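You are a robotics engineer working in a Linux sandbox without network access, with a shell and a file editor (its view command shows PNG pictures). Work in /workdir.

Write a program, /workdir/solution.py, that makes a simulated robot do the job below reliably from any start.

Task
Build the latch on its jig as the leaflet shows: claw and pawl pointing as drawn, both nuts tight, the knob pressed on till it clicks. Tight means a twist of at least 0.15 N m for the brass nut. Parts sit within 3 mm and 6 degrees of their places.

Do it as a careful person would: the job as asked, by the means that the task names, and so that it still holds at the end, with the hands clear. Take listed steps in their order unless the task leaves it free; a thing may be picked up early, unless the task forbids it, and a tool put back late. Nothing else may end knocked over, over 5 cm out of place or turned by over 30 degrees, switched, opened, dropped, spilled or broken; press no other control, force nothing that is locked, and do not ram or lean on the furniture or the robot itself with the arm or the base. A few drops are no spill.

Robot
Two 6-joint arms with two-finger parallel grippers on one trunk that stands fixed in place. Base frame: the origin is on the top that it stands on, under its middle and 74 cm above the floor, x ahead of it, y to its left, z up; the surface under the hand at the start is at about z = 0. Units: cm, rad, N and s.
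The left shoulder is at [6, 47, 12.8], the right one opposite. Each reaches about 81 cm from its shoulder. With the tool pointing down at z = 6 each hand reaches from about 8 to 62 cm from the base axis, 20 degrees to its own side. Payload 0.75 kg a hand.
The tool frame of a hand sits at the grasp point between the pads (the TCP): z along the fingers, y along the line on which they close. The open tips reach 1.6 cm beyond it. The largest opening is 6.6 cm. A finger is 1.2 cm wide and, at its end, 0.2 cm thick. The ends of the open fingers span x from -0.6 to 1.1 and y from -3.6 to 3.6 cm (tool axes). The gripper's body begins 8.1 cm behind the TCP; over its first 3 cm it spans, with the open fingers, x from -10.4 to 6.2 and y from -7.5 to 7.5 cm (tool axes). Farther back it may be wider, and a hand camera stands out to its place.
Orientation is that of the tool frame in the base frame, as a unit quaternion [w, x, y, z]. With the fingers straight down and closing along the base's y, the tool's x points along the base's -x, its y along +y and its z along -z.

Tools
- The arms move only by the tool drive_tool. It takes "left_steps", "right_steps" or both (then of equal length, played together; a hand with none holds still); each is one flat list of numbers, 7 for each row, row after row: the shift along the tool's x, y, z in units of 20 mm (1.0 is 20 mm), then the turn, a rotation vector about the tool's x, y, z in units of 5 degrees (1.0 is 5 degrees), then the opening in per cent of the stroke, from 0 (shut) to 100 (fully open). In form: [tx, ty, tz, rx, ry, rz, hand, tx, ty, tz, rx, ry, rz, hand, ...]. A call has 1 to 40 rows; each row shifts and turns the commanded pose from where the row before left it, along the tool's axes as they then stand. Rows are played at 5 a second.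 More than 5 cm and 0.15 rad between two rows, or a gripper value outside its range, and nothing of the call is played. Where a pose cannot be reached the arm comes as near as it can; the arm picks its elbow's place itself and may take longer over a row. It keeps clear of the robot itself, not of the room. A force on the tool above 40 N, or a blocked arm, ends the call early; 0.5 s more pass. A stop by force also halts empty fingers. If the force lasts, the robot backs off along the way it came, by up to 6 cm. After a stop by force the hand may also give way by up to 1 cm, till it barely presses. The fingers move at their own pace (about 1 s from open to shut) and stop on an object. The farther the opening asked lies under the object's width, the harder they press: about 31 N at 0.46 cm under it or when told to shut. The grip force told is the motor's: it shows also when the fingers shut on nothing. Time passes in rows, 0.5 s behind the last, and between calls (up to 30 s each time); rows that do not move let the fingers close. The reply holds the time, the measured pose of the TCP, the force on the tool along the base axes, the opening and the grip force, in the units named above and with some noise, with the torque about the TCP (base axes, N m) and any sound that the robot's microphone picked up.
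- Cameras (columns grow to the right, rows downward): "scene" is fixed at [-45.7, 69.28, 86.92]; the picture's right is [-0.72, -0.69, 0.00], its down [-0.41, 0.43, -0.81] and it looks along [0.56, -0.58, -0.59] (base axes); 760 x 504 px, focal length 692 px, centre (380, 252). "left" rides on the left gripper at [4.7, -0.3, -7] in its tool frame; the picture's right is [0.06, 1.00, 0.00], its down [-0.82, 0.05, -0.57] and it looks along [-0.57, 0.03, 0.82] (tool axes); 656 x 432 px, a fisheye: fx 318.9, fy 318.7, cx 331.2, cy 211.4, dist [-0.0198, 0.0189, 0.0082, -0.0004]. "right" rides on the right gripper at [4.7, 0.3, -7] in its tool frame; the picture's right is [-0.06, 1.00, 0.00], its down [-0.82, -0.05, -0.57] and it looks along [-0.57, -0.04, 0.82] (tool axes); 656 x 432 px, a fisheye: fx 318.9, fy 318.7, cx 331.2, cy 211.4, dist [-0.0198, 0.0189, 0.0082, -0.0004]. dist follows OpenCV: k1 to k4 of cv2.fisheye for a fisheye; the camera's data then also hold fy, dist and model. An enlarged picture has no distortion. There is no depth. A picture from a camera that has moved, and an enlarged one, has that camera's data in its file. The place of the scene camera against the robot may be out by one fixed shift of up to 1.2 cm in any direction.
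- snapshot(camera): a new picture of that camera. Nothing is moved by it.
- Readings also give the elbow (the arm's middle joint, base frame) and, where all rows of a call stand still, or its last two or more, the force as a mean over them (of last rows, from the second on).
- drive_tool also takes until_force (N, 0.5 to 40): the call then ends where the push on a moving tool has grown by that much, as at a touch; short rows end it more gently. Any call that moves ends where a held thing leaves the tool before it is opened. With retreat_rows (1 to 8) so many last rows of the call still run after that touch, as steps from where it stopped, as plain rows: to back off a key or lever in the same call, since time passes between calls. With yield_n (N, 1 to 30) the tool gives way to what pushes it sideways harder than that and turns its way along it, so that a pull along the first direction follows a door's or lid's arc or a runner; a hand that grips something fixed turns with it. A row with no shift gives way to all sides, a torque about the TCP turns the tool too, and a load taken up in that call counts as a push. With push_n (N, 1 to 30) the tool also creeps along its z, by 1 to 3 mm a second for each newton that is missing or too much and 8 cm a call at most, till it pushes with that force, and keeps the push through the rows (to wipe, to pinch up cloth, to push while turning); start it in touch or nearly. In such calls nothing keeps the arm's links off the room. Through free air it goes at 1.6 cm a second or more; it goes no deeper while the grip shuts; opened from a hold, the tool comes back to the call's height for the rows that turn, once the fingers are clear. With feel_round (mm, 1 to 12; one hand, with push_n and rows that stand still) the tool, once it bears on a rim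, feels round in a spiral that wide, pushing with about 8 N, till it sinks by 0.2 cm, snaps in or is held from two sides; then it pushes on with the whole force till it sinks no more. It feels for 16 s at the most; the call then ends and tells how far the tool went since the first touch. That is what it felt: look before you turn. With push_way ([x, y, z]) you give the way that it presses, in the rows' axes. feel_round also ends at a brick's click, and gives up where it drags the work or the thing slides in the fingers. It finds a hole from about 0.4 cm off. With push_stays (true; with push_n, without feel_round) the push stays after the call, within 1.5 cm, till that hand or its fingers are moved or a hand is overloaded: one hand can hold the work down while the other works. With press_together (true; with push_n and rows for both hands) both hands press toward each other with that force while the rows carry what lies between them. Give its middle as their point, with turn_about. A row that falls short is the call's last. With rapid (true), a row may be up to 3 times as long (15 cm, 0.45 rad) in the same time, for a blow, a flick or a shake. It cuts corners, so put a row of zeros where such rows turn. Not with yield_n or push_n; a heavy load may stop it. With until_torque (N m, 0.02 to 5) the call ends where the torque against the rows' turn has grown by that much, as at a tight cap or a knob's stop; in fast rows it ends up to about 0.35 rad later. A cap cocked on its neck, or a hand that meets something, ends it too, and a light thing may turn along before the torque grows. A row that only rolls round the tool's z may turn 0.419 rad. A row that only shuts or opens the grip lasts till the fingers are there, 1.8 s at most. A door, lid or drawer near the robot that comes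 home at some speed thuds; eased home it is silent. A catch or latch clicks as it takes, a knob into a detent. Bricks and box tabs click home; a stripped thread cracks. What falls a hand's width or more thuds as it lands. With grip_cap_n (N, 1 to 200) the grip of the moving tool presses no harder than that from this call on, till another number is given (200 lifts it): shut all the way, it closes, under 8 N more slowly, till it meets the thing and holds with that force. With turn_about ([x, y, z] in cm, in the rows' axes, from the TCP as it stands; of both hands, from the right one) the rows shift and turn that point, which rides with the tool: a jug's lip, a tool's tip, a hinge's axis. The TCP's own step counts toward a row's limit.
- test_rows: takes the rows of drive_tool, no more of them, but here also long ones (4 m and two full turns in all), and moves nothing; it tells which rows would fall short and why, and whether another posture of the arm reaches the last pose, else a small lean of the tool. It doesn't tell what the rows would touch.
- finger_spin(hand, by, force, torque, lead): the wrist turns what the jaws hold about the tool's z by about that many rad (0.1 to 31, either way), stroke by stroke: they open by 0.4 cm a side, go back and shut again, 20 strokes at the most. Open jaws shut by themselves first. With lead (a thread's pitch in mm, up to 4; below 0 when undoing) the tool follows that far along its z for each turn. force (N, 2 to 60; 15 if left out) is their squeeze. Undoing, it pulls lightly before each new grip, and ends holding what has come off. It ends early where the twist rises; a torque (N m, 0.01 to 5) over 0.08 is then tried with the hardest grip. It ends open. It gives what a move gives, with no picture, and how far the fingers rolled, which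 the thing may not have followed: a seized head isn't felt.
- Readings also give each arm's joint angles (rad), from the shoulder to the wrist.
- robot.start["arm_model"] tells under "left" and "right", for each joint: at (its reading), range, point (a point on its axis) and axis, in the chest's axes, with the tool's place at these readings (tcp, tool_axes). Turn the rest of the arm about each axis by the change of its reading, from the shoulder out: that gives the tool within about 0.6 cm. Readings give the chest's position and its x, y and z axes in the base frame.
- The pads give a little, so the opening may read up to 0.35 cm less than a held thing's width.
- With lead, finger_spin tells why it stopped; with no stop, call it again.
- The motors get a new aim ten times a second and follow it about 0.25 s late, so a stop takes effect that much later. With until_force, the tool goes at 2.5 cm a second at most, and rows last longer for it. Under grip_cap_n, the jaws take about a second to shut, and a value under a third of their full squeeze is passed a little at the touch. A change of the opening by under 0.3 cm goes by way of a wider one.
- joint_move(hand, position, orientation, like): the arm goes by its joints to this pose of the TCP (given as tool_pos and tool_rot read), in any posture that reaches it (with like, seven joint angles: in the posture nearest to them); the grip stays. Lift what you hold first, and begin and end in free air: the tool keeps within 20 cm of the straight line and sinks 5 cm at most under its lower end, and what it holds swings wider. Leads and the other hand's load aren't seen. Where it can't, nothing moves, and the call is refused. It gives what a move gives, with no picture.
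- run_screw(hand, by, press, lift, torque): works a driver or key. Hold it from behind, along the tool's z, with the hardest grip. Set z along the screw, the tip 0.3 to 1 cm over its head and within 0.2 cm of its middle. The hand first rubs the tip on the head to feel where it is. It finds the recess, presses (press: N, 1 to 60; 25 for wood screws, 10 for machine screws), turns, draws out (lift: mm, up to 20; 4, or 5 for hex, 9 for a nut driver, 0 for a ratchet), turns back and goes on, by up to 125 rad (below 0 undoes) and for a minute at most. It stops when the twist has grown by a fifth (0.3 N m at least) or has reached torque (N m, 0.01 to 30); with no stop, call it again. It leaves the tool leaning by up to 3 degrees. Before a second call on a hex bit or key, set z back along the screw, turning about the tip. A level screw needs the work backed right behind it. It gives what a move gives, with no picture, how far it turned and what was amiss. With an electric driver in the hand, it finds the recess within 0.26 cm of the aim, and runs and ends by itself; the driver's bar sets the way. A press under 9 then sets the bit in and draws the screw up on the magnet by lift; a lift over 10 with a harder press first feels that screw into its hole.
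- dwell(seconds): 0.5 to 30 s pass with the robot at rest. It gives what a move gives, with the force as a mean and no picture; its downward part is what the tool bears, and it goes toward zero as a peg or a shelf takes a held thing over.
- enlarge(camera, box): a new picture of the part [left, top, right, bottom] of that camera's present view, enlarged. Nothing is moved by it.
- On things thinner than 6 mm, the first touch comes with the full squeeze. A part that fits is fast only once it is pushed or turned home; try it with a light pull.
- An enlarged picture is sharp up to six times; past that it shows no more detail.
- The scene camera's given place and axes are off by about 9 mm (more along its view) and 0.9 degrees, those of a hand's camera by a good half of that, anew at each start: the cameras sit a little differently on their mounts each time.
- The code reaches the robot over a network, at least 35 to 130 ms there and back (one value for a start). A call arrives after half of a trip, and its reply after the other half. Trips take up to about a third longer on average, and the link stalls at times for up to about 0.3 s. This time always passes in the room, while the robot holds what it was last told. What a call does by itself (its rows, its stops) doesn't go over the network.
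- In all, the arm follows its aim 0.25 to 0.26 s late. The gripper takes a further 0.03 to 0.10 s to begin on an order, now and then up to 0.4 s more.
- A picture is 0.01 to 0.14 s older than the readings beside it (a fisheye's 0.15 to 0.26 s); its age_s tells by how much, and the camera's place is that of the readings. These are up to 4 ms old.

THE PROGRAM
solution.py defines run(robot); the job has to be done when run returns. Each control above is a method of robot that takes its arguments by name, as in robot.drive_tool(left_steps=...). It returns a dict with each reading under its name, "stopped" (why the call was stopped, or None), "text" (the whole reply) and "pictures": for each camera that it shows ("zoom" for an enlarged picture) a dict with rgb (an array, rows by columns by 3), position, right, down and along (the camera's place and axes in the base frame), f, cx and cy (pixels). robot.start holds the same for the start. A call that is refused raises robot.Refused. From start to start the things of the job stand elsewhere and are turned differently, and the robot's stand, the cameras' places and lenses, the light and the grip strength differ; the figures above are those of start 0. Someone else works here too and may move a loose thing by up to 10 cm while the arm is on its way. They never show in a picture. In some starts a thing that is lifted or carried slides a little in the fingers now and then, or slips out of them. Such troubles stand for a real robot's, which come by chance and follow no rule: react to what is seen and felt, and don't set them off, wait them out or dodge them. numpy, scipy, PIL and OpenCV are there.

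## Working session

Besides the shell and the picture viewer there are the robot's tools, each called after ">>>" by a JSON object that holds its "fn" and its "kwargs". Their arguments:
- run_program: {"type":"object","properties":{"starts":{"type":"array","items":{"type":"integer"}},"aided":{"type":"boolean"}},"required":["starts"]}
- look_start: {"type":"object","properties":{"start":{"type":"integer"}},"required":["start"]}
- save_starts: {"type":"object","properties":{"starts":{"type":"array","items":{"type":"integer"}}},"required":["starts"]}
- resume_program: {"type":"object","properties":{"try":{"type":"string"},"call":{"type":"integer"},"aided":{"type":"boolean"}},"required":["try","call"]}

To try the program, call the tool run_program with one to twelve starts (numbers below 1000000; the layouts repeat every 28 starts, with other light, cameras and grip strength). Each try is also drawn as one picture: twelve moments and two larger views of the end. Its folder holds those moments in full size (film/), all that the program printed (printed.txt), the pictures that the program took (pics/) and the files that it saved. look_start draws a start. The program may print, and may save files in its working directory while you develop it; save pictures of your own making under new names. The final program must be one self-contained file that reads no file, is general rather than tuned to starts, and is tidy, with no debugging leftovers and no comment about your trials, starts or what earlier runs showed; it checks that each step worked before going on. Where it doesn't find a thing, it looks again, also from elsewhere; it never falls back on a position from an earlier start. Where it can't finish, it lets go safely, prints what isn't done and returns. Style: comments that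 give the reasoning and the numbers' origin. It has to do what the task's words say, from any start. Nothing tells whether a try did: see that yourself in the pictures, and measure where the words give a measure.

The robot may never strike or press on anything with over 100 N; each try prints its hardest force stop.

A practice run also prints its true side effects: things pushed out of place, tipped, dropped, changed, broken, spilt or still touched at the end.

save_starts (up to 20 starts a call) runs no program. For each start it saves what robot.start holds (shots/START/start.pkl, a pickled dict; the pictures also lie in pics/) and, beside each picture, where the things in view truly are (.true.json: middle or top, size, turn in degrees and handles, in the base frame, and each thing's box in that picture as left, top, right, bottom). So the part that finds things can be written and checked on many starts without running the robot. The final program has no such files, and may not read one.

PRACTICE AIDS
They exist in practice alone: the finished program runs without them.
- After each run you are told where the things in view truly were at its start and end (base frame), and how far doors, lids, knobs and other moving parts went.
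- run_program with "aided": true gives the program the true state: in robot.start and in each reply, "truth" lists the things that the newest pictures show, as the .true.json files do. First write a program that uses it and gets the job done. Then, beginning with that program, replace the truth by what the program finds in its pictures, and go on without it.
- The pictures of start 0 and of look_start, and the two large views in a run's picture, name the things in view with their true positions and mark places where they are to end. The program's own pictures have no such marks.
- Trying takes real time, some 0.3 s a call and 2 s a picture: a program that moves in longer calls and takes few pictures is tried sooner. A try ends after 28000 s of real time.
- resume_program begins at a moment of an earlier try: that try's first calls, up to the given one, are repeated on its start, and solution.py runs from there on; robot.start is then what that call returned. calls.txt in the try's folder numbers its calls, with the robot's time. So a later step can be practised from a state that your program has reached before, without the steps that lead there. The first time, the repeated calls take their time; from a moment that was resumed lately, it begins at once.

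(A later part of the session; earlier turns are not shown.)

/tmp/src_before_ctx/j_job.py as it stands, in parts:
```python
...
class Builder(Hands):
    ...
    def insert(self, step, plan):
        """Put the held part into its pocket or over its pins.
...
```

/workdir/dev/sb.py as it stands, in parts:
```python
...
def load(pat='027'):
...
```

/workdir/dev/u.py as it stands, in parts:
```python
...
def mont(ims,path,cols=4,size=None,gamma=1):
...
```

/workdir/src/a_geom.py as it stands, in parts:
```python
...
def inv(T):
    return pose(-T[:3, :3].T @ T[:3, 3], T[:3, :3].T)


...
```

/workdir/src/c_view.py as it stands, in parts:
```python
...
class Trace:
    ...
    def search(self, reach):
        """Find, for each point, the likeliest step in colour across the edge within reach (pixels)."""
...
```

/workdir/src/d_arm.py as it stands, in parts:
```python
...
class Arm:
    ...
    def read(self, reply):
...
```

```bash
cd /workdir && awk '$1>=85 && $1<=400' runs/032_start204/log.txt | grep -v "creep\|jig ok" | cut -c1-150 | head -150
```

```text
   94 patch nut 0.00 0.00 0.79 0.71
   94   v13 r nut ok sup 0.80 shown 0.71 sur 0 [-1.12  0.72  2.89] [-0.   -0.01  0.  ] post 0.79 
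  105 patch knob 0.00 0.00 0.90 1.00
  105   v14 l knob ok sup 0.90 shown 1.00 sur 0 [ 1.27 -1.84 -4.19] [ 0.   -0.01 -0.  ] post 0.90 
  105 CHECKPOINT bearings call 36 wall 150 cpu 23 rss 212 MB
  105 PLAN left bolt left 0.87 0.11 0.04
  116   v15 l bolt ok sup 0.94 shown 1.00 sur 0 [-0.24 -0.57  0.24] [-0.13  0.07  0.92] post 0.94 
  116 refound 0.74
  120   v16 l bolt ok sup 0.96 shown 1.00 sur 1 [-0.02  0.24  0.67] [-0.24  0.07  0.06] post 0.97 
  127 grip bolt 9.20 10.80 [-0.35  0.68 -0.62 -0.   -0.   -0.  ]
  130   v17 l bolt ok sup 0.91 shown 0.67 sur 0 [ 0.45 -0.22 -0.02] [-0.17 -0.08  0.1 ] post 0.91 
  130 load bolt 9.20 [-0.14  0.46 -0.07] [-0.07 -0.16 -0.12]
  138   v18 l bolt ok sup 0.79 shown 0.67 sur 1 [-0.05  0.12 -0.34] [ 0.55 -0.29  2.15] post 0.83 
  138 load bolt 9.20 [0.05 0.01 0.06] [ 0.68 -0.57 -2.04]
  145   v19 l bolt ok sup 0.81 shown 0.68 sur 2 [-0.18  0.22 -0.06] [-0.18 -0.37 -1.53] post 0.77 
  145 load bolt 9.20 [-0.11  0.18 -0.03] [0.14 0.03 1.59]
  150 miss [2.44]
  151 miss [1.23]
  152 miss [0.63]
  153 miss [0.6]
  156   v20 l bolt ok sup 0.83 shown 0.66 sur 1 [ 0.02  0.16 -0.21] [0.18 0.38 1.81] post 0.81 
  156 load bolt 9.20 [-0.09  0.02  0.01] [-0.01 -0.04 -1.84]
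  161 miss [0.31]
  162 miss [0.59]
  163 miss [0.6]
  164 down 8.40 [ 0.47 -0.4   1.29] [ 0.3 -1.8  2.6]
  165 down 6.40 [ 0.39 -0.28  1.28] [ 2.3 -2.1  1.8]
  166 down 3.90 [0.24 0.24 2.59] [-1.1  3.7  5.7]
  167 down 0.00 [-0.04  0.02  6.09] [ 1.2  0.1 13.6]
  169   v21 l bolt ok sup 0.82 shown 0.68 sur 0 [-0.15 -0.22 -0.12] [-0.23 -0.06 -1.53] post 0.81 
  169 load bolt 9.20 [0.24 0.08 0.12] [-0.14  0.18  1.54]
  169 heights [6.68]
  177   v22 l bolt ok sup 0.83 shown 0.67 sur 2 [-0.13  0.31 -0.49] [ 0.52 -0.29  1.09] post 0.79 
  177 load bolt 9.20 [-0.11  0.15  0.06] [ 0.34 -0.55 -1.05]
  182 miss [2.31]
  183 miss [2.4]
  184 miss [1.4]
  185 miss [1.27]
  189   v23 l bolt ok sup 0.81 shown 0.68 sur 2 [0.24 0.02 0.01] [-0.4   0.29 -1.32] post 0.76 
  189 load bolt 9.20 [-0.08 -0.17  0.02] [-0.4   0.44  1.27]
  195 miss [0.48]
  196 miss [0.77]
  197 miss [1.64]
  198 miss [1.7]
  201   v24 l bolt ok sup 0.83 shown 0.68 sur 2 [-0.17  0.25 -0.13] [-0.15  0.04 -1.67] post 0.77 
  201 load bolt 9.20 [-0.11  0.18 -0.03] [-0.3   0.14  1.64]
  207 miss [1.48]
  208 miss [1.27]
  209 miss [1.34]
  210 miss [1.4]
  213   v25 l bolt ok sup 0.86 shown 0.67 sur 1 [-0.03  0.02 -0.25] [ 0.43 -0.18  2.18] post 0.85 
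  213 load bolt 9.20 [0.03 0.01 0.06] [ 0.48 -0.43 -2.13]
  218 miss [0.9]
  219 miss [0.58]
  220 miss [1.34]
  221 miss [1.71]
  224   v26 l bolt ok sup 0.82 shown 0.67 sur 1 [ 0.02  0.16 -0.2 ] [-0.33  0.29 -0.37] post 0.80 
  224 load bolt 9.20 [-0.1   0.    0.03] [-0.24  0.38  0.34]
  229 miss [0.35]
  230 miss [0.35]
  231 miss [0.44]
  232 down 8.40 [-0.3  -1.13  0.31] [-1.   2.7  0. ]
  233 down 6.40 [-0.62 -0.79  1.51] [ 0.8 -1.5  2. ]
  234 down 3.90 [-0.54 -0.58  2.21] [-2.1  3.6  4.9]
  235 down 0.00 [-0.36 -0.39  5.92] [-2.9  5.8 10.4]
  236   v27 l bolt ok sup 0.86 shown 0.66 sur 0 [ 0.25 -0.07 -0.17] [0.61 0.06 0.23] post 0.86 
  236 load bolt 9.20 [ 0.01 -0.25  0.07] [-0.16 -0.56 -0.27]
  236 heights [8.64]
  243   v28 l bolt ok sup 0.87 shown 0.65 sur 1 [ 0.04  0.2  -0.23] [ 0.38 -0.38  2.1 ] post 0.85 
  243 load bolt 9.20 [-0.11  0.   -0.  ] [ 0.65 -0.43 -2.02]
  248 miss [2.26]
  249 miss [1.45]
  250 miss [1.35]
  251 down 8.40 [0.92 0.55 1.23] [-3.4  5.8 -0.2]
  252 down 6.40 [ 2.09 -1.17  3.15] [ 0.7 -0.2  1.2]
  253   v29 l bolt ok sup 0.82 shown 0.66 sur 0 [-0.05 -0.08 -0.04] [0.09 0.04 0.17] post 0.83 
  253 load bolt 9.20 [0.09 0.03 0.05] [-0.02 -0.08 -0.18]
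  253 heights [10.68]
  260   v30 l bolt ok sup 0.85 shown 0.66 sur 2 [-0.02  0.33 -0.14] [-0.07 -0.3  -0.94] post 0.82 
  260 load bolt 9.20 [-0.2   0.08 -0.06] [ 0.09 -0.03  0.98]
  264 miss [1.74]
  265 miss [0.89]
  266 miss [0.04]
  268 down 8.40 [0.08 0.42 0.62] [ 1.3 -3.1  1.4]
  269 down 6.40 [0.16 0.08 2.43] [-0.7  0.9  1.2]
  270 down 3.90 [-0.55  0.94  1.73] [ 2.4 -4.   1.6]
  271 down 0.00 [-0.14  0.3   4.13] [ 0.9 -0.8  2.1]
  272   v31 l bolt ok sup 0.85 shown 0.66 sur 0 [-0.07 -0.3   0.08] [-0.01  0.25 -0.18] post 0.83 
  272 load bolt 9.20 [ 0.26 -0.02  0.05] [-0.25  0.08  0.13]
  272 heights [8.65]
  279   v32 l bolt ok sup 0.80 shown 0.66 sur 0 [-0.04 -0.01 -0.09] [0.35 0.13 1.8 ] post 0.78 
  279 load bolt 9.20 [0.03 0.02 0.02] [ 0.15 -0.27 -1.81]
  284 miss [2.27]
  285 miss [1.17]
  286 miss [1.3]
  287 down 8.40 [-0.9  -0.45  0.75] [ 0.8 -1.1  2.3]
  288 down 6.40 [-0.82 -0.74  0.35] [0.4 0.6 1.7]
  289 down 3.90 [-0.61 -0.86  2.36] [ 1.4 -0.9  8.1]
  290 down 0.00 [ 0.23 -1.88  6.37] [ 0.8 -1.6 11.6]
  292   v33 l bolt ok sup 0.82 shown 0.66 sur 0 [-0.28  0.01  0.15] [-0.26  0.08  0.46] post 0.80 
  292 load bolt 9.20 [ 0.07  0.26 -0.05] [ 0.11  0.28 -0.45]
  292 heights [6.7]
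  299   v34 l bolt ok sup 0.79 shown 0.65 sur 4 [0.44 0.02 0.06] [0.11 0.21 1.49] post 0.74 
  299 load bolt 9.20 [-0.12 -0.32 -0.07] [ 0.07 -0.02 -1.5 ]
  303 miss [1.2]
  304 miss [0.36]
  305 miss [0.46]
  306 down 8.40 [ 0.83 -1.08  1.52] [ 1.4 -2.3  2.2]
  307 down 6.40 [ 0.71 -0.57  1.43] [ 2.7 -2.2  2.5]
  309 down 3.90 [ 1.12 -1.5   2.63] [ 0.1 -0.4  5.8]
  310 down 0.00 [ 1.15 -2.37  6.54] [ 3.7 -4.3 12.7]
  311   v35 l bolt ok sup 0.82 shown 0.65 sur 0 [ 0.17 -0.06  0.04] [ 0.25 -0.17 -0.72] post 0.79 
  311 load bolt 9.20 [-0.01 -0.17 -0.02] [-0.08 -0.29  0.72]
  311 heights [6.68]
  318   v36 l bolt ok sup 0.82 shown 0.66 sur 0 [-0.06  0.03 -0.12] [ 0.21 -0.18 -0.  ] post 0.80 
  318 load bolt 9.20 [0.01 0.05 0.03] [ 0.09 -0.25  0.02]
  323 miss [1.54]
  324 miss [1.14]
  325 miss [1.35]
  326 down 8.40 [-0.25 -0.41 -0.63] [-1.2  2.   1.7]
  327 down 6.40 [-0.25 -0.5   0.77] [ 0.7 -1.6  2.6]
  328 down 3.90 [ 0.29 -0.95  2.48] [ 2.9 -5.4  8.4]
  330 down 0.00 [ 0.62 -1.72  6.49] [ 1.6 -3.1 13.4]
  331   v37 l bolt ok sup 0.84 shown 0.60 sur 1 [-0.19  0.3   0.27] [ 0.01 -0.21  0.02] post 0.81 
  331 load bolt 9.20 [-0.19  0.28 -0.2 ] [ 0.18 -0.08  0.02]
  331 heights [6.78]
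  336 RECOVER Trouble('the left bolt does not go in')
  344   v38 l bolt ok sup 0.93 shown 0.64 sur 3 [-0.19 -0.18 -0.24] [ 0.29 -0.7  -2.47] post 0.91 
  344 load bolt 9.20 [ 0.08 -0.2   0.14] [-0.99 -0.56  2.3 ]
  354   v39 l bolt ok sup 0.92 shown 1.00 sur 1 [ 0.13  0.2  -0.05] [-0.17 -0.15 -0.63] post 0.90 
  366 PLAN left bolt right 0.86 0.11 0.13
  375   v40 r bolt ok sup 0.97 shown 1.00 sur 1 [-0.11 -0.43  0.2 ] [ 0.14 -0.18  0.03] post 0.97 
  375 refound 0.50
  379   v41 r bolt ok sup 0.97 shown 1.00 sur 10 [-0.4  -0.85 -0.5 ] [ 0.01 -0.1   0.12] post 0.97 
  386 grip bolt 9.20 10.80 [ 0.53 -0.19  0.98 -0.   -0.   -0.  ]
  388   v42 r bolt ok sup 0.95 shown 0.64 sur 1 [0.39 0.02 0.48] [-0.11  0.48 -0.5 ] post 0.96 
  388 load bolt 9.20 [-0.33 -0.09 -0.45] [-0.09  0.49  0.49]
  392   v43 r bolt ok sup 0.89 shown 0.64 sur 2 [ 0.16 -0.22 -0.26] [ 0.26 -0.73  0.63] post 0.90 
  392 load bolt 9.20 [-0.05 -0.09 -0.01] [-0.31 -0.63 -0.68]
  396   v44 r bolt ok sup 0.88 shown 0.64 sur 0 [0.05 0.03 0.08] [0.   0.14 3.24] post 0.86 
  396 load bolt 9.20 [-0.05  0.01 -0.01] [ 0.58  0.11 -3.19]
  399 miss [0.76]
  400 miss [0.93]
```

```bash
cd /workdir && python3 - <<'E'
import cv2,numpy as np,pickle,sys
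sys.path.insert(0,'dev'); from u import mont
ims=[]
for run,ns in (('032_start204',(17,21,35)),('032_start211',None)):
    cs=[]
    with open(f'runs/{run}/cases.pkl','rb') as h:
        while True:
            try: cs.append(pickle.load(h))
            except EOFError: break
    if ns is None: ns=[c['no'] for c in cs[:20]][0:1]+[cs[4]['no'],cs[9]['no']]
    for c in cs:
        if c['no'] in ns:
            rgb=cv2.imdecode(c['rgb'],1); ov=cv2.imread(f"runs/{run}/v%03d.jpg"%c['no'])[...,::-1]
            p=(np.linalg.inv(c['viewT'])@c['after']@[0,0,10,1])[:3]; x,y=(c['f']*p[:2]/p[2]+c['centre']).astype(int); r=int(c['f']*24/p[2])
            for im in (rgb,ov): ims.append(cv2.resize(im[max(y-r,0):y+r,max(x-r,0):x+r],(390,390),interpolation=cv2.INTER_CUBIC))
mont(ims,'view/a.png',4,gamma=.8)
E
awk '$1>=85 && $1<=300' runs/032_start211/log.txt | grep "heights\|load\|PLAN\|down 0.00\|grip" | cut -c1-150 | head -70
```

```text
  123 PLAN left bolt right 0.52 0.11 0.13
  143 grip bolt 9.40 10.80 [ 0.28  0.1   0.42 -0.   -0.   -0.  ]
  145 load bolt 9.40 [0.07 0.01 0.02] [ 0.01 -0.03 -1.54]
  152 load bolt 9.40 [-0.09 -0.08  0.1 ] [-0.47 -0.09  2.25]
  156 load bolt 9.40 [-0.17 -0.29 -0.11] [ 0.4   0.35 -1.57]
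  163 load bolt 9.40 [-0.78  0.2  -0.11] [ 0.49 -2.94  2.53]
  173 load bolt 9.40 [-0.07  0.01  0.01] [ 0.23 -0.   -0.15]
  181 load bolt 9.40 [-0.16 -0.04  0.19] [ 0.06  0.08 -0.23]
  181 heights [10.16]
  184 load bolt 9.40 [ 0.12 -0.09  0.01] [ 0.07 -0.12 -0.44]
  192 load bolt 9.40 [-0.02 -0.07  0.  ] [-0.58 -0.02  1.65]
  200 load bolt 9.40 [ 0.02  0.13 -0.03] [ 0.4   0.06 -0.7 ]
  209 load bolt 9.40 [-0.09 -0.08 -0.03] [ 0.24 -0.   -0.43]
  209 heights [8.75]
  214 load bolt 9.40 [ 0.12 -0.04  0.01] [-0.06  0.    0.12]
  222 load bolt 9.40 [0.17 0.01 0.23] [ 0.03  1.62 -0.11]
  222 heights [7.16]
  226 load bolt 9.40 [0.1  0.05 0.09] [-0.18 -0.15 -0.18]
  235 load bolt 9.40 [0.2  0.05 0.  ] [-0.74  0.82  3.96]
  235 heights [9.86]
  241 load bolt 9.40 [-0.02  0.2  -0.08] [ 0.7  -0.36 -2.31]
  250 load bolt 9.40 [-0.54  0.06  0.94] [-1.23 -1.34 -2.73]
  250 heights [5.94]
  255 load bolt 9.40 [ 0.29  0.21 -0.38] [-0.1   0.23  0.52]
  264 load bolt 9.40 [ 0.35 -0.03  0.02] [ 0.17  1.59 -0.39]
  264 heights [6.92]
  268 load bolt 9.40 [-0.03 -0.07 -0.36] [-0.52 -0.05  2.05]
  278 load bolt 9.40 [ 0.11 -0.2  -0.06] [ 0.63  0.43 -0.29]
  278 heights [7.27]
  281 load bolt 9.40 [ 0.02  0.08 -0.08] [ 0.32  0.21 -0.47]
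  289 load bolt 9.40 [-0.12  0.06 -0.05] [-0.46 -0.82  3.64]
  289 heights [7.42]
```

View /workdir/view/a.png

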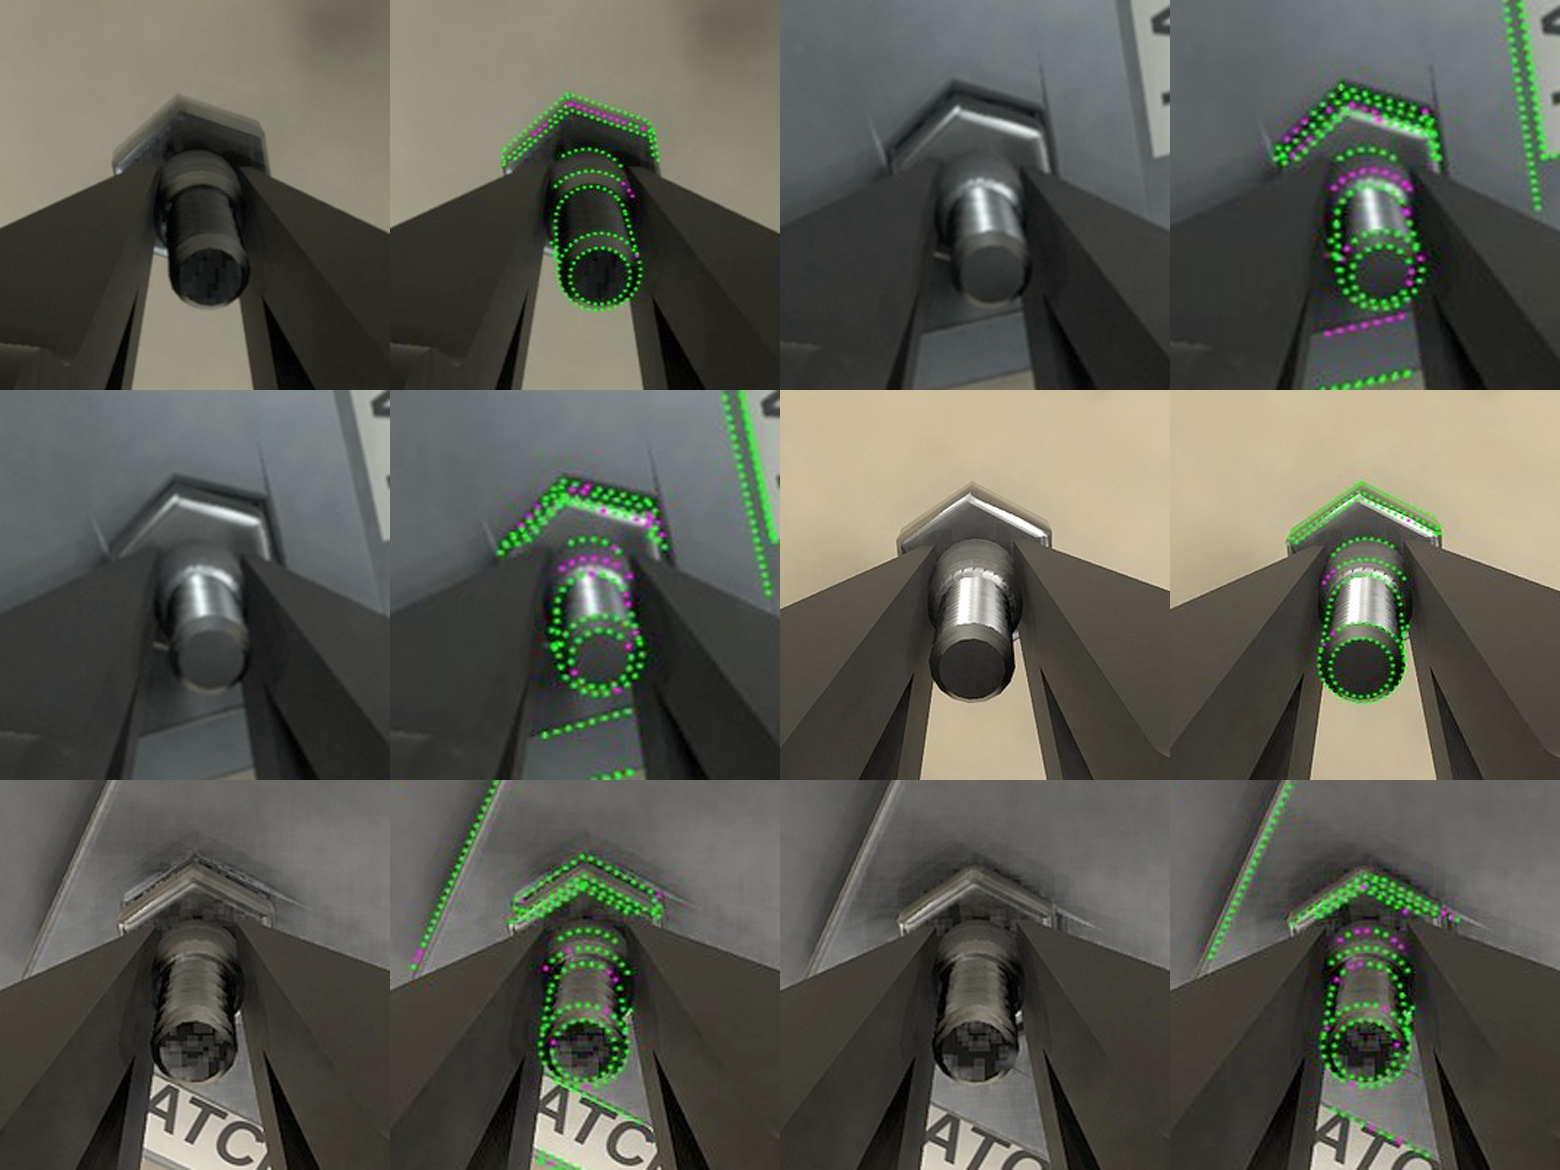

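```bash
cd /workdir && cat > dev/an9.py <<'E'
import re,glob,sys,numpy as np,collections
rows=[]
for f in sorted(sum((glob.glob('/workdir/runs/%s_*/log.txt'%r) for r in sys.argv[1:]),[])):
    L=open(f).read().split('\n')
    for i,l in enumerate(L):
        m=re.search(r' heights \[(.*?)\]',l)
        if m and 'load bolt' in L[i-1]:
            v=re.search(r'([lr]) bolt ok sup (\S+).*?(?:\| true \[(.*?)\] yaw (\S+) tilt (\S+))?\s*$',L[i-2])
            t=re.search(r'yaw (\S+) tilt (\S+)',L[i-2])
            downs=[]
            j=i-2
            while j>0 and ' miss ' not in L[j]:
                d=re.search(r'down (\S+) \[(.*?)\]',L[j])
                if d: downs.insert(0,np.array(d[2].split(),float))
                j-=1
            rows.append((f.split('/')[3],v and v[1],float(m[1]),t and float(t[1]),t and float(t[2]),downs))
h=np.array([r[2] for r in rows])
print(np.histogram(h,bins=np.arange(-2,12.5,.5)))
for lo,hi in ((-3,4.9),(4.9,7.6),(7.6,20)):
    s=[r for r in rows if lo<=r[2]<hi]
    y=np.array([r[3] for r in s if r[3] is not None]); t=np.array([r[4] for r in s if r[4] is not None])
    lat=np.array([np.linalg.norm(r[5][min(2,len(r[5])-1)][:2]) for r in s if r[5]])
    print(lo,hi,len(s),'|yaw|',np.abs(y).mean().round(2),sorted(np.abs(y))[-6:],'tilt',t.mean().round(2),'lat',np.percentile(lat,[10,50,90]).round(2))
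E
python3 dev/an9.py 022 023 024 025 027 032
```

```text
(array([ 0,  2,  5, 11, 12, 21,  6, 11,  7,  2,  2,  1,  0,  2,  1,  1,  3,
       14, 10, 21, 18, 18,  4,  5,  6,  4,  2,  2]), array([-2. , -1.5, -1. , -0.5,  0. ,  0.5,  1. ,  1.5,  2. ,  2.5,  3. ,
        3.5,  4. ,  4.5,  5. ,  5.5,  6. ,  6.5,  7. ,  7.5,  8. ,  8.5,
        9. ,  9.5, 10. , 10.5, 11. , 11.5, 12. ]))
-3 4.9 82 |yaw| 1.64 [np.float64(3.0), np.float64(4.0), np.float64(4.0), np.float64(4.0), np.float64(4.0), np.float64(4.0)] tilt 0.57 lat [0.22 0.53 0.9 ]
4.9 7.6 32 |yaw| 1.73 [np.float64(2.0), np.float64(2.0), np.float64(4.0), np.float64(4.0), np.float64(6.0), np.float64(6.0)] tilt 0.87 lat [0.34 1.   1.96]
7.6 20 86 |yaw| 1.51 [np.float64(3.0), np.float64(3.0), np.float64(4.0), np.float64(6.0), np.float64(6.0), np.float64(8.0)] tilt 1.43 lat [0.59 1.42 2.22]
```

```bash
cd /workdir && awk '$1>=1310' runs/032_start210/log.txt | grep -v "creep" | cut -c1-170; echo; awk '$1>=295 && $1<=350' runs/032_start202/log.txt | grep -v "creep" | cut -c1-170
```

```text
 1316   v113 l jig ok sup 0.71 shown 0.22 sur 1 [-0.59 -0.13  0.3 ] [-0.07  0.12 -0.02] post 0.71 
 1316   v113 l pawl NO sup 0.57 shown 0.19 sur 0 [ 0.    0.03 -0.11] [-0.17  0.08 -0.06]  
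 1316   v113 l knob ok sup 0.84 shown 0.85 sur 8 [-0.46 -0.35  0.03] [ 0.16 -0.05  0.  ] post 0.81 
 1316 load knob 16.90 [-0.3  -0.18 -0.24] [0.04 0.15 0.01]
 1321   v114 l jig ok sup 0.75 shown 0.22 sur 1 [ 0.09 -0.13  0.28] [-0.07 -0.   -0.11] post 0.75 
 1321   v114 l pawl NO sup 0.59 shown 0.19 sur 0 [ 0.06  0.02 -0.11] [-0.2   0.2   0.01]  
 1321   v114 l knob ok sup 0.82 shown 0.84 sur 1 [-0.07 -0.29 -0.12] [ 0.06 -0.03 -0.01] post 0.79 
 1321 load knob 16.90 [-0.15  0.05 -0.11] [0.   0.06 0.02]
 1324 miss [1.47]
 1325 miss [1.46]
 1326 miss [0.23]
 1327 down 11.84 [-0.1   0.08 -0.92] [ 2.  -2.8  2. ]
 1328 down 9.84 [-0.3  -0.06  0.26] [ 2.4 -3.1  3. ]
 1330 down 7.34 [-0.27 -0.25  1.77] [ 0.8 -1.9  2.4]
 1331 down 4.34 [-0.05 -0.18  1.86] [-0.4 -1.1  3.5]
 1332 down 0.00 [-0.21  0.06  2.98] [-0.9  0.2  4.1]
 1332   v115 l jig ok sup 0.75 shown 0.20 sur 1 [0.17 0.1  0.41] [-0.05 -0.02 -0.05] post 0.78 
 1332   v115 l knob ok sup 0.79 shown 0.83 sur 1 [ 0.32  0.22 -0.11] [ 1.27 -0.9   0.04] post 0.76 
 1332 load knob 16.90 [0.34 0.16 0.11] [-0.13  1.55 -0.05]
 1332 heights [2.72]
 1332 before release [ -0.47   0.14   2.72   0.93   1.25 -30.04]
 1337   ! call 739 drive_tool None | left joints allow a turn about the tool's z of: [1.92, -4.189] / heard: snap
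 1337 push 2 [-0.8  0.   9.7] True
 1341   v116 l jig ok sup 0.74 shown 0.21 sur 0 [ 0.05 -0.11  0.11] [-0.04 -0.02 -0.02] post 0.74 
 1341 STRAYED knob 0.84 0.88
 1341   v116 l knob ok sup 0.88 shown 1.00 sur 1 [-0.91 -1.73 -0.02] [-5.68  0.97 -0.14] post 0.85 
 1341 INSPECT knob [ 2.97 -1.39] [0.12] 5.76 -0.00
 1341 RECOVER Trouble('the knob does not sit right')
 1354 STRAYED knob 0.71 0.81
 1354   v117 l knob ok sup 0.81 shown 1.00 sur 1 [-0.23  1.38  1.4 ] [ 6.33 -1.7  -2.94] post 0.81 
 1354 refound 2.28
 1361   v118 l knob ok sup 0.89 shown 1.00 sur 0 [ 0.05  0.1  -0.68] [-0.09  0.16 -0.69] post 0.89 
 1369 grip knob 16.70 18.00 [-1.35 -0.58 -0.71  0.    0.01  0.  ]
 1369 before release [  0.15  -1.24   1.     0.27   0.69 -33.8 ]
 1373   v119 l jig ok sup 0.89 shown 0.17 sur 1 [-0.43  0.12  0.23] [0.09 0.13 0.08] post 0.87 
 1373   v119 l knob ok sup 0.78 shown 1.00 sur 0 [-0.29 -0.55  0.78] [ 0.43 -0.4  -0.11] post 0.78 
 1373 INSPECT knob [ 0.31 -0.41] [0.54] 0.66 -0.00
 1373 CHECKPOINT knob call 759 wall 2304 cpu 389 rss 222 MB
 1380   v120 l jig ok sup 0.82 shown 0.48 sur 1 [ 0.5   0.02 -0.  ] [-0.02 -0.08  0.01] post 0.83 
 1380   v120 l pawl ok sup 0.79 shown 0.24 sur 1 [-0.07 -0.34 -0.03] [-0.45 -0.33 -0.84] post 0.80 
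 1400   v121 r jig ok sup 0.78 shown 0.52 sur 2 [-0.65 -0.67 -0.4 ] [-0.12  0.1  -0.02] post 0.76 
 1400   v121 r claw ok sup 0.80 shown 0.62 sur 1 [-0.29  0.63  0.74] [ 0.26  0.16 -0.78] post 0.79 
 1400 INSPECT left bolt [-0.02  0.59] [-0.81] 0.76 0.37
 1400 INSPECT right bolt [-0.12  0.19] [-0.03] 1.24 0.54
 1400 INSPECT bracket [ 0.04 -0.52] [-0.3  -0.16] 0.15 0.13
 1400 INSPECT pawl [0.44 0.29] [-0.27] 0.74 0.88
 1400 INSPECT claw [ 0.43 -0.28] [-0.52] 0.92 -0.78
 1400 INSPECT strap [ 0.32 -0.43] [ 0.99 -0.1 ] 0.91 0.34
 1400 INSPECT left nut [ 0.27 -0.78] [1.14] 0.67 -0.00
 1400 INSPECT right nut [0.96 0.4 ] [-0.01] 0.50 -0.00
 1400 INSPECT knob [ 0.3  -0.44] [0.53] 0.67 0.00
 1414 END wall 2348 cpu 401

  295 down 25.69 [-0.23  0.52 -0.34] [0.2 0.4 2.1]
  296 down 23.69 [-0.01  0.85  0.07] [-0.3  1.3  2. ]
  297 down 21.19 [ 0.39  1.36 -0.02] [-0.3  0.7  2. ]
  298 down 18.19 [ 0.19  0.26 -0.62] [0.8 2.3 1.7]
  298   v40 r jig ok sup 0.81 shown 0.24 sur 1 [ 0.06 -0.18 -0.22] [-0.02 -0.02  0.01] post 0.80 
  298   v40 r pawl ok sup 0.84 shown 0.72 sur 0 [-0.27 -0.02  0.02] [-0.17 -0.25 -0.15] post 0.84 
  298 load pawl 20.90 [-0.2  -0.14 -0.05] [-0.27  0.11  0.14]
  298 heights [17.65]
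  305 down 13.64 [-0.16  0.29 -0.36] [0.2 1.  1.7]
  307 down 9.10 [ 0.09 -0.52 -2.2 ] [-1.2 -1.2  0.5]
  308 down 4.55 [0.38 0.   1.45] [-1.7 -1.1  4.4]
  310 down 0.00 [-0.62 -0.18  0.31] [-0.2 -0.2  3.2]
  310   v41 r jig ok sup 0.82 shown 0.23 sur 1 [ 0.14 -0.04  0.19] [ 0.04  0.06 -0.01] post 0.84 
  310   v41 r pawl ok sup 0.86 shown 0.60 sur 2 [0.54 0.56 0.55] [-2.29  3.32  0.1 ] post 0.86 
  310 load pawl 21.00 [ 0.74 -0.17 -0.54] [-0.02 -4.03 -0.04]
  310 heights [1.18]
  310 before release [-0.27 -0.84  1.18 -3.35 -2.18  0.19]
  319   v42 r jig ok sup 0.85 shown 0.35 sur 1 [-0.09  0.12  0.14] [ 0.02  0.12 -0.04] post 0.86 
  319 STRAYED pawl 0.83 0.88
  319   v42 r pawl ok sup 0.88 shown 0.58 sur 1 [-1.73 -0.82 -3.93] [-1.85 -0.09 -0.09] post 0.90 
  319 INSPECT pawl [ 0.87 -1.85] [-4.19] 1.85 -0.09
  319 RECOVER Trouble('the pawl does not sit right')
  327 PLAN pawl right 2.45 0.25 0.04
  335 STRAYED pawl 0.79 0.90
  335   v43 r pawl ok sup 0.90 shown 0.95 sur 0 [0.48 0.77 4.09] [0.37 1.92 0.04] post 0.90 
  335 refound 4.47
  342   v44 r pawl ok sup 0.88 shown 0.94 sur 5 [ 0.63 -0.34 -0.02] [ 0.17 -0.17 -0.11] post 0.85 
  350 grip pawl 20.80 20.50 [-0.3   0.16  0.79  0.   -0.01  0.  ]
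```

```bash
cd /workdir && for f in runs/0{25,27,32}_*/log.txt; do echo -n "$(echo $f | cut -d/ -f2) "; grep -a "heard: snap" $f | wc -l | tr '\n' ' '; grep "push [0-9]" $f | tail -1 | cut -c1-60 | tr '\n' ' '; grep "INSPECT knob" $f | sed 's/.*INSPECT knob//' | tr '\n' ';'; echo; done
```

```text
025_start35 1  [ 0.   -0.51] [0.03] 0.03 0.00; [ 0.02 -0.47] [0.06] 0.01 0.00;
025_start36 1  [ 0.33 -0.26] [0.43] 0.12 0.00; [ 0.34 -0.26] [0.43] 0.12 -0.00;
025_start37 0 
025_start41 1  1239 push 2 [ 1.  -0.4 12.1] True  [-0.56 -0.41] [0.4] 0.17 -0.00; [-0.58 -0.39] [0.39] 0.19 0.00;
025_start48 1  [-0.63 -1.09] [-0.57] 0.24 -0.00; [-0.64 -1.08] [-0.56] 0.23 -0.00;
025_start50 1  1172 push 2 [-5.6  5.6 10. ] True  [0.61 0.  ] [0.26] 0.74 0.00; [0.59 0.  ] [0.3] 0.75 0.00;
027_start36 0 
027_start37 1  1326 push 2 [ 1.5 -0.5 10.4] True  [-0.55 -0.52] [-0.64] 0.34 -0.00; [-0.57 -0.53] [-0.57] 0.30 0.00;
027_start56 0 
027_start57 1  1448 push 2 [-0.5 -1.1  8.1] True  [-0.09 -0.69] [-0.4] 0.11 0.00; [-0.11 -0.7 ] [-0.29] 0.10 -0.00;
027_start58 0 
027_start59 0 
027_start60 1  1160 push 2 [ 0.4 -0.6 10.6] True  [ 0.4  -0.49] [-0.27] 0.23 0.00; [ 0.42 -0.49] [-0.25] 0.21 0.00;
027_start61 0 
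027_start62 1  [ 0.58 -1.06] [-0.12] 0.76 0.00; [ 0.59 -1.04] [-0.07] 0.73 0.00;
027_start63 1  1518 push 2 [ 1.4  2.9 12. ] True  [ 1.03 -0.11] [-0.23] 0.49 0.00; [ 1.03 -0.08] [-0.15] 0.48 0.00;
027_start66 0 
027_start67 1  1764 push 2 [-2.1  2.5  7.4] True  [ 0.19 -1.24] [0.43] 0.48 0.00; [ 0.18 -1.23] [0.44] 0.47 0.00;
032_start200 1  1074 push 5 [ 3.5 -6.   9.1] True  [3.15 1.34] [0.1] 0.08 0.00; [3.   0.77] [1.34] 0.52 -0.00;
032_start201 1  1001 push 2 [ 2.7 -2.  13.2] True  [ 0.6  -0.17] [0.52] 0.45 -0.00; [ 0.58 -0.17] [0.51] 0.43 0.00;
032_start202 1  1011 push 2 [-3.  -6.1  8.5] True  [-0.21 -1.03] [-0.24] 0.21 -0.00; [-0.18 -0.99] [-0.16] 0.23 -0.00;
032_start203 1  1012 push 2 [-0.4  0.   7.6] True  [ 0.17 -0.86] [-0.05] 0.35 0.00; [ 0.17 -0.87] [0.02] 0.37 -0.00;
032_start204 1  [ 0.05 -0.99] [0.39] 0.31 0.00; [ 0.04 -0.98] [0.39] 0.31 -0.00;
032_start205 1  1156 push 2 [-1.1  1.5  9.8] True  [-0.72 -1.07] [-0.42] 0.07 -0.00; [-0.75 -1.06] [-0.33] 0.06 0.00;
032_start206 1  1009 push 2 [ 0.5  4.3 13.1] True  [-0.55 -1.2 ] [0.6] 0.75 -0.00; [-0.54 -1.21] [0.61] 0.75 0.00;
032_start207 1  1138 push 2 [ 2.4  2.8 13.1] True  [0.48 0.46] [0.41] 1.33 0.00; [0.5  0.46] [0.4] 1.34 -0.00;
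032_start208 1  1181 push 2 [-2.  -2.9 11.8] True  [ 0.12 -0.79] [0.65] 0.38 -0.00; [ 0.13 -0.78] [0.68] 0.41 0.00;
032_start209 1  1295 push 2 [-1.5  3.   9.1] True  [ 0.04 -0.32] [0.32] 0.06 -0.00; [ 0.03 -0.35] [0.31] 0.05 -0.00;
032_start210 1  1337 push 2 [-0.8  0.   9.7] True  [ 2.97 -1.39] [0.12] 5.76 -0.00; [ 0.31 -0.41] [0.54] 0.66 -0.00; [ 0.3  -0.44] [0.53] 0.67 0.00;
032_start211 1  1211 push 2 [ 4.3  6.5 12.9] True  [-0.51 -0.29] [0.09] 0.36 0.00; [-0.51 -0.3 ] [0.09] 0.35 0.00;
```

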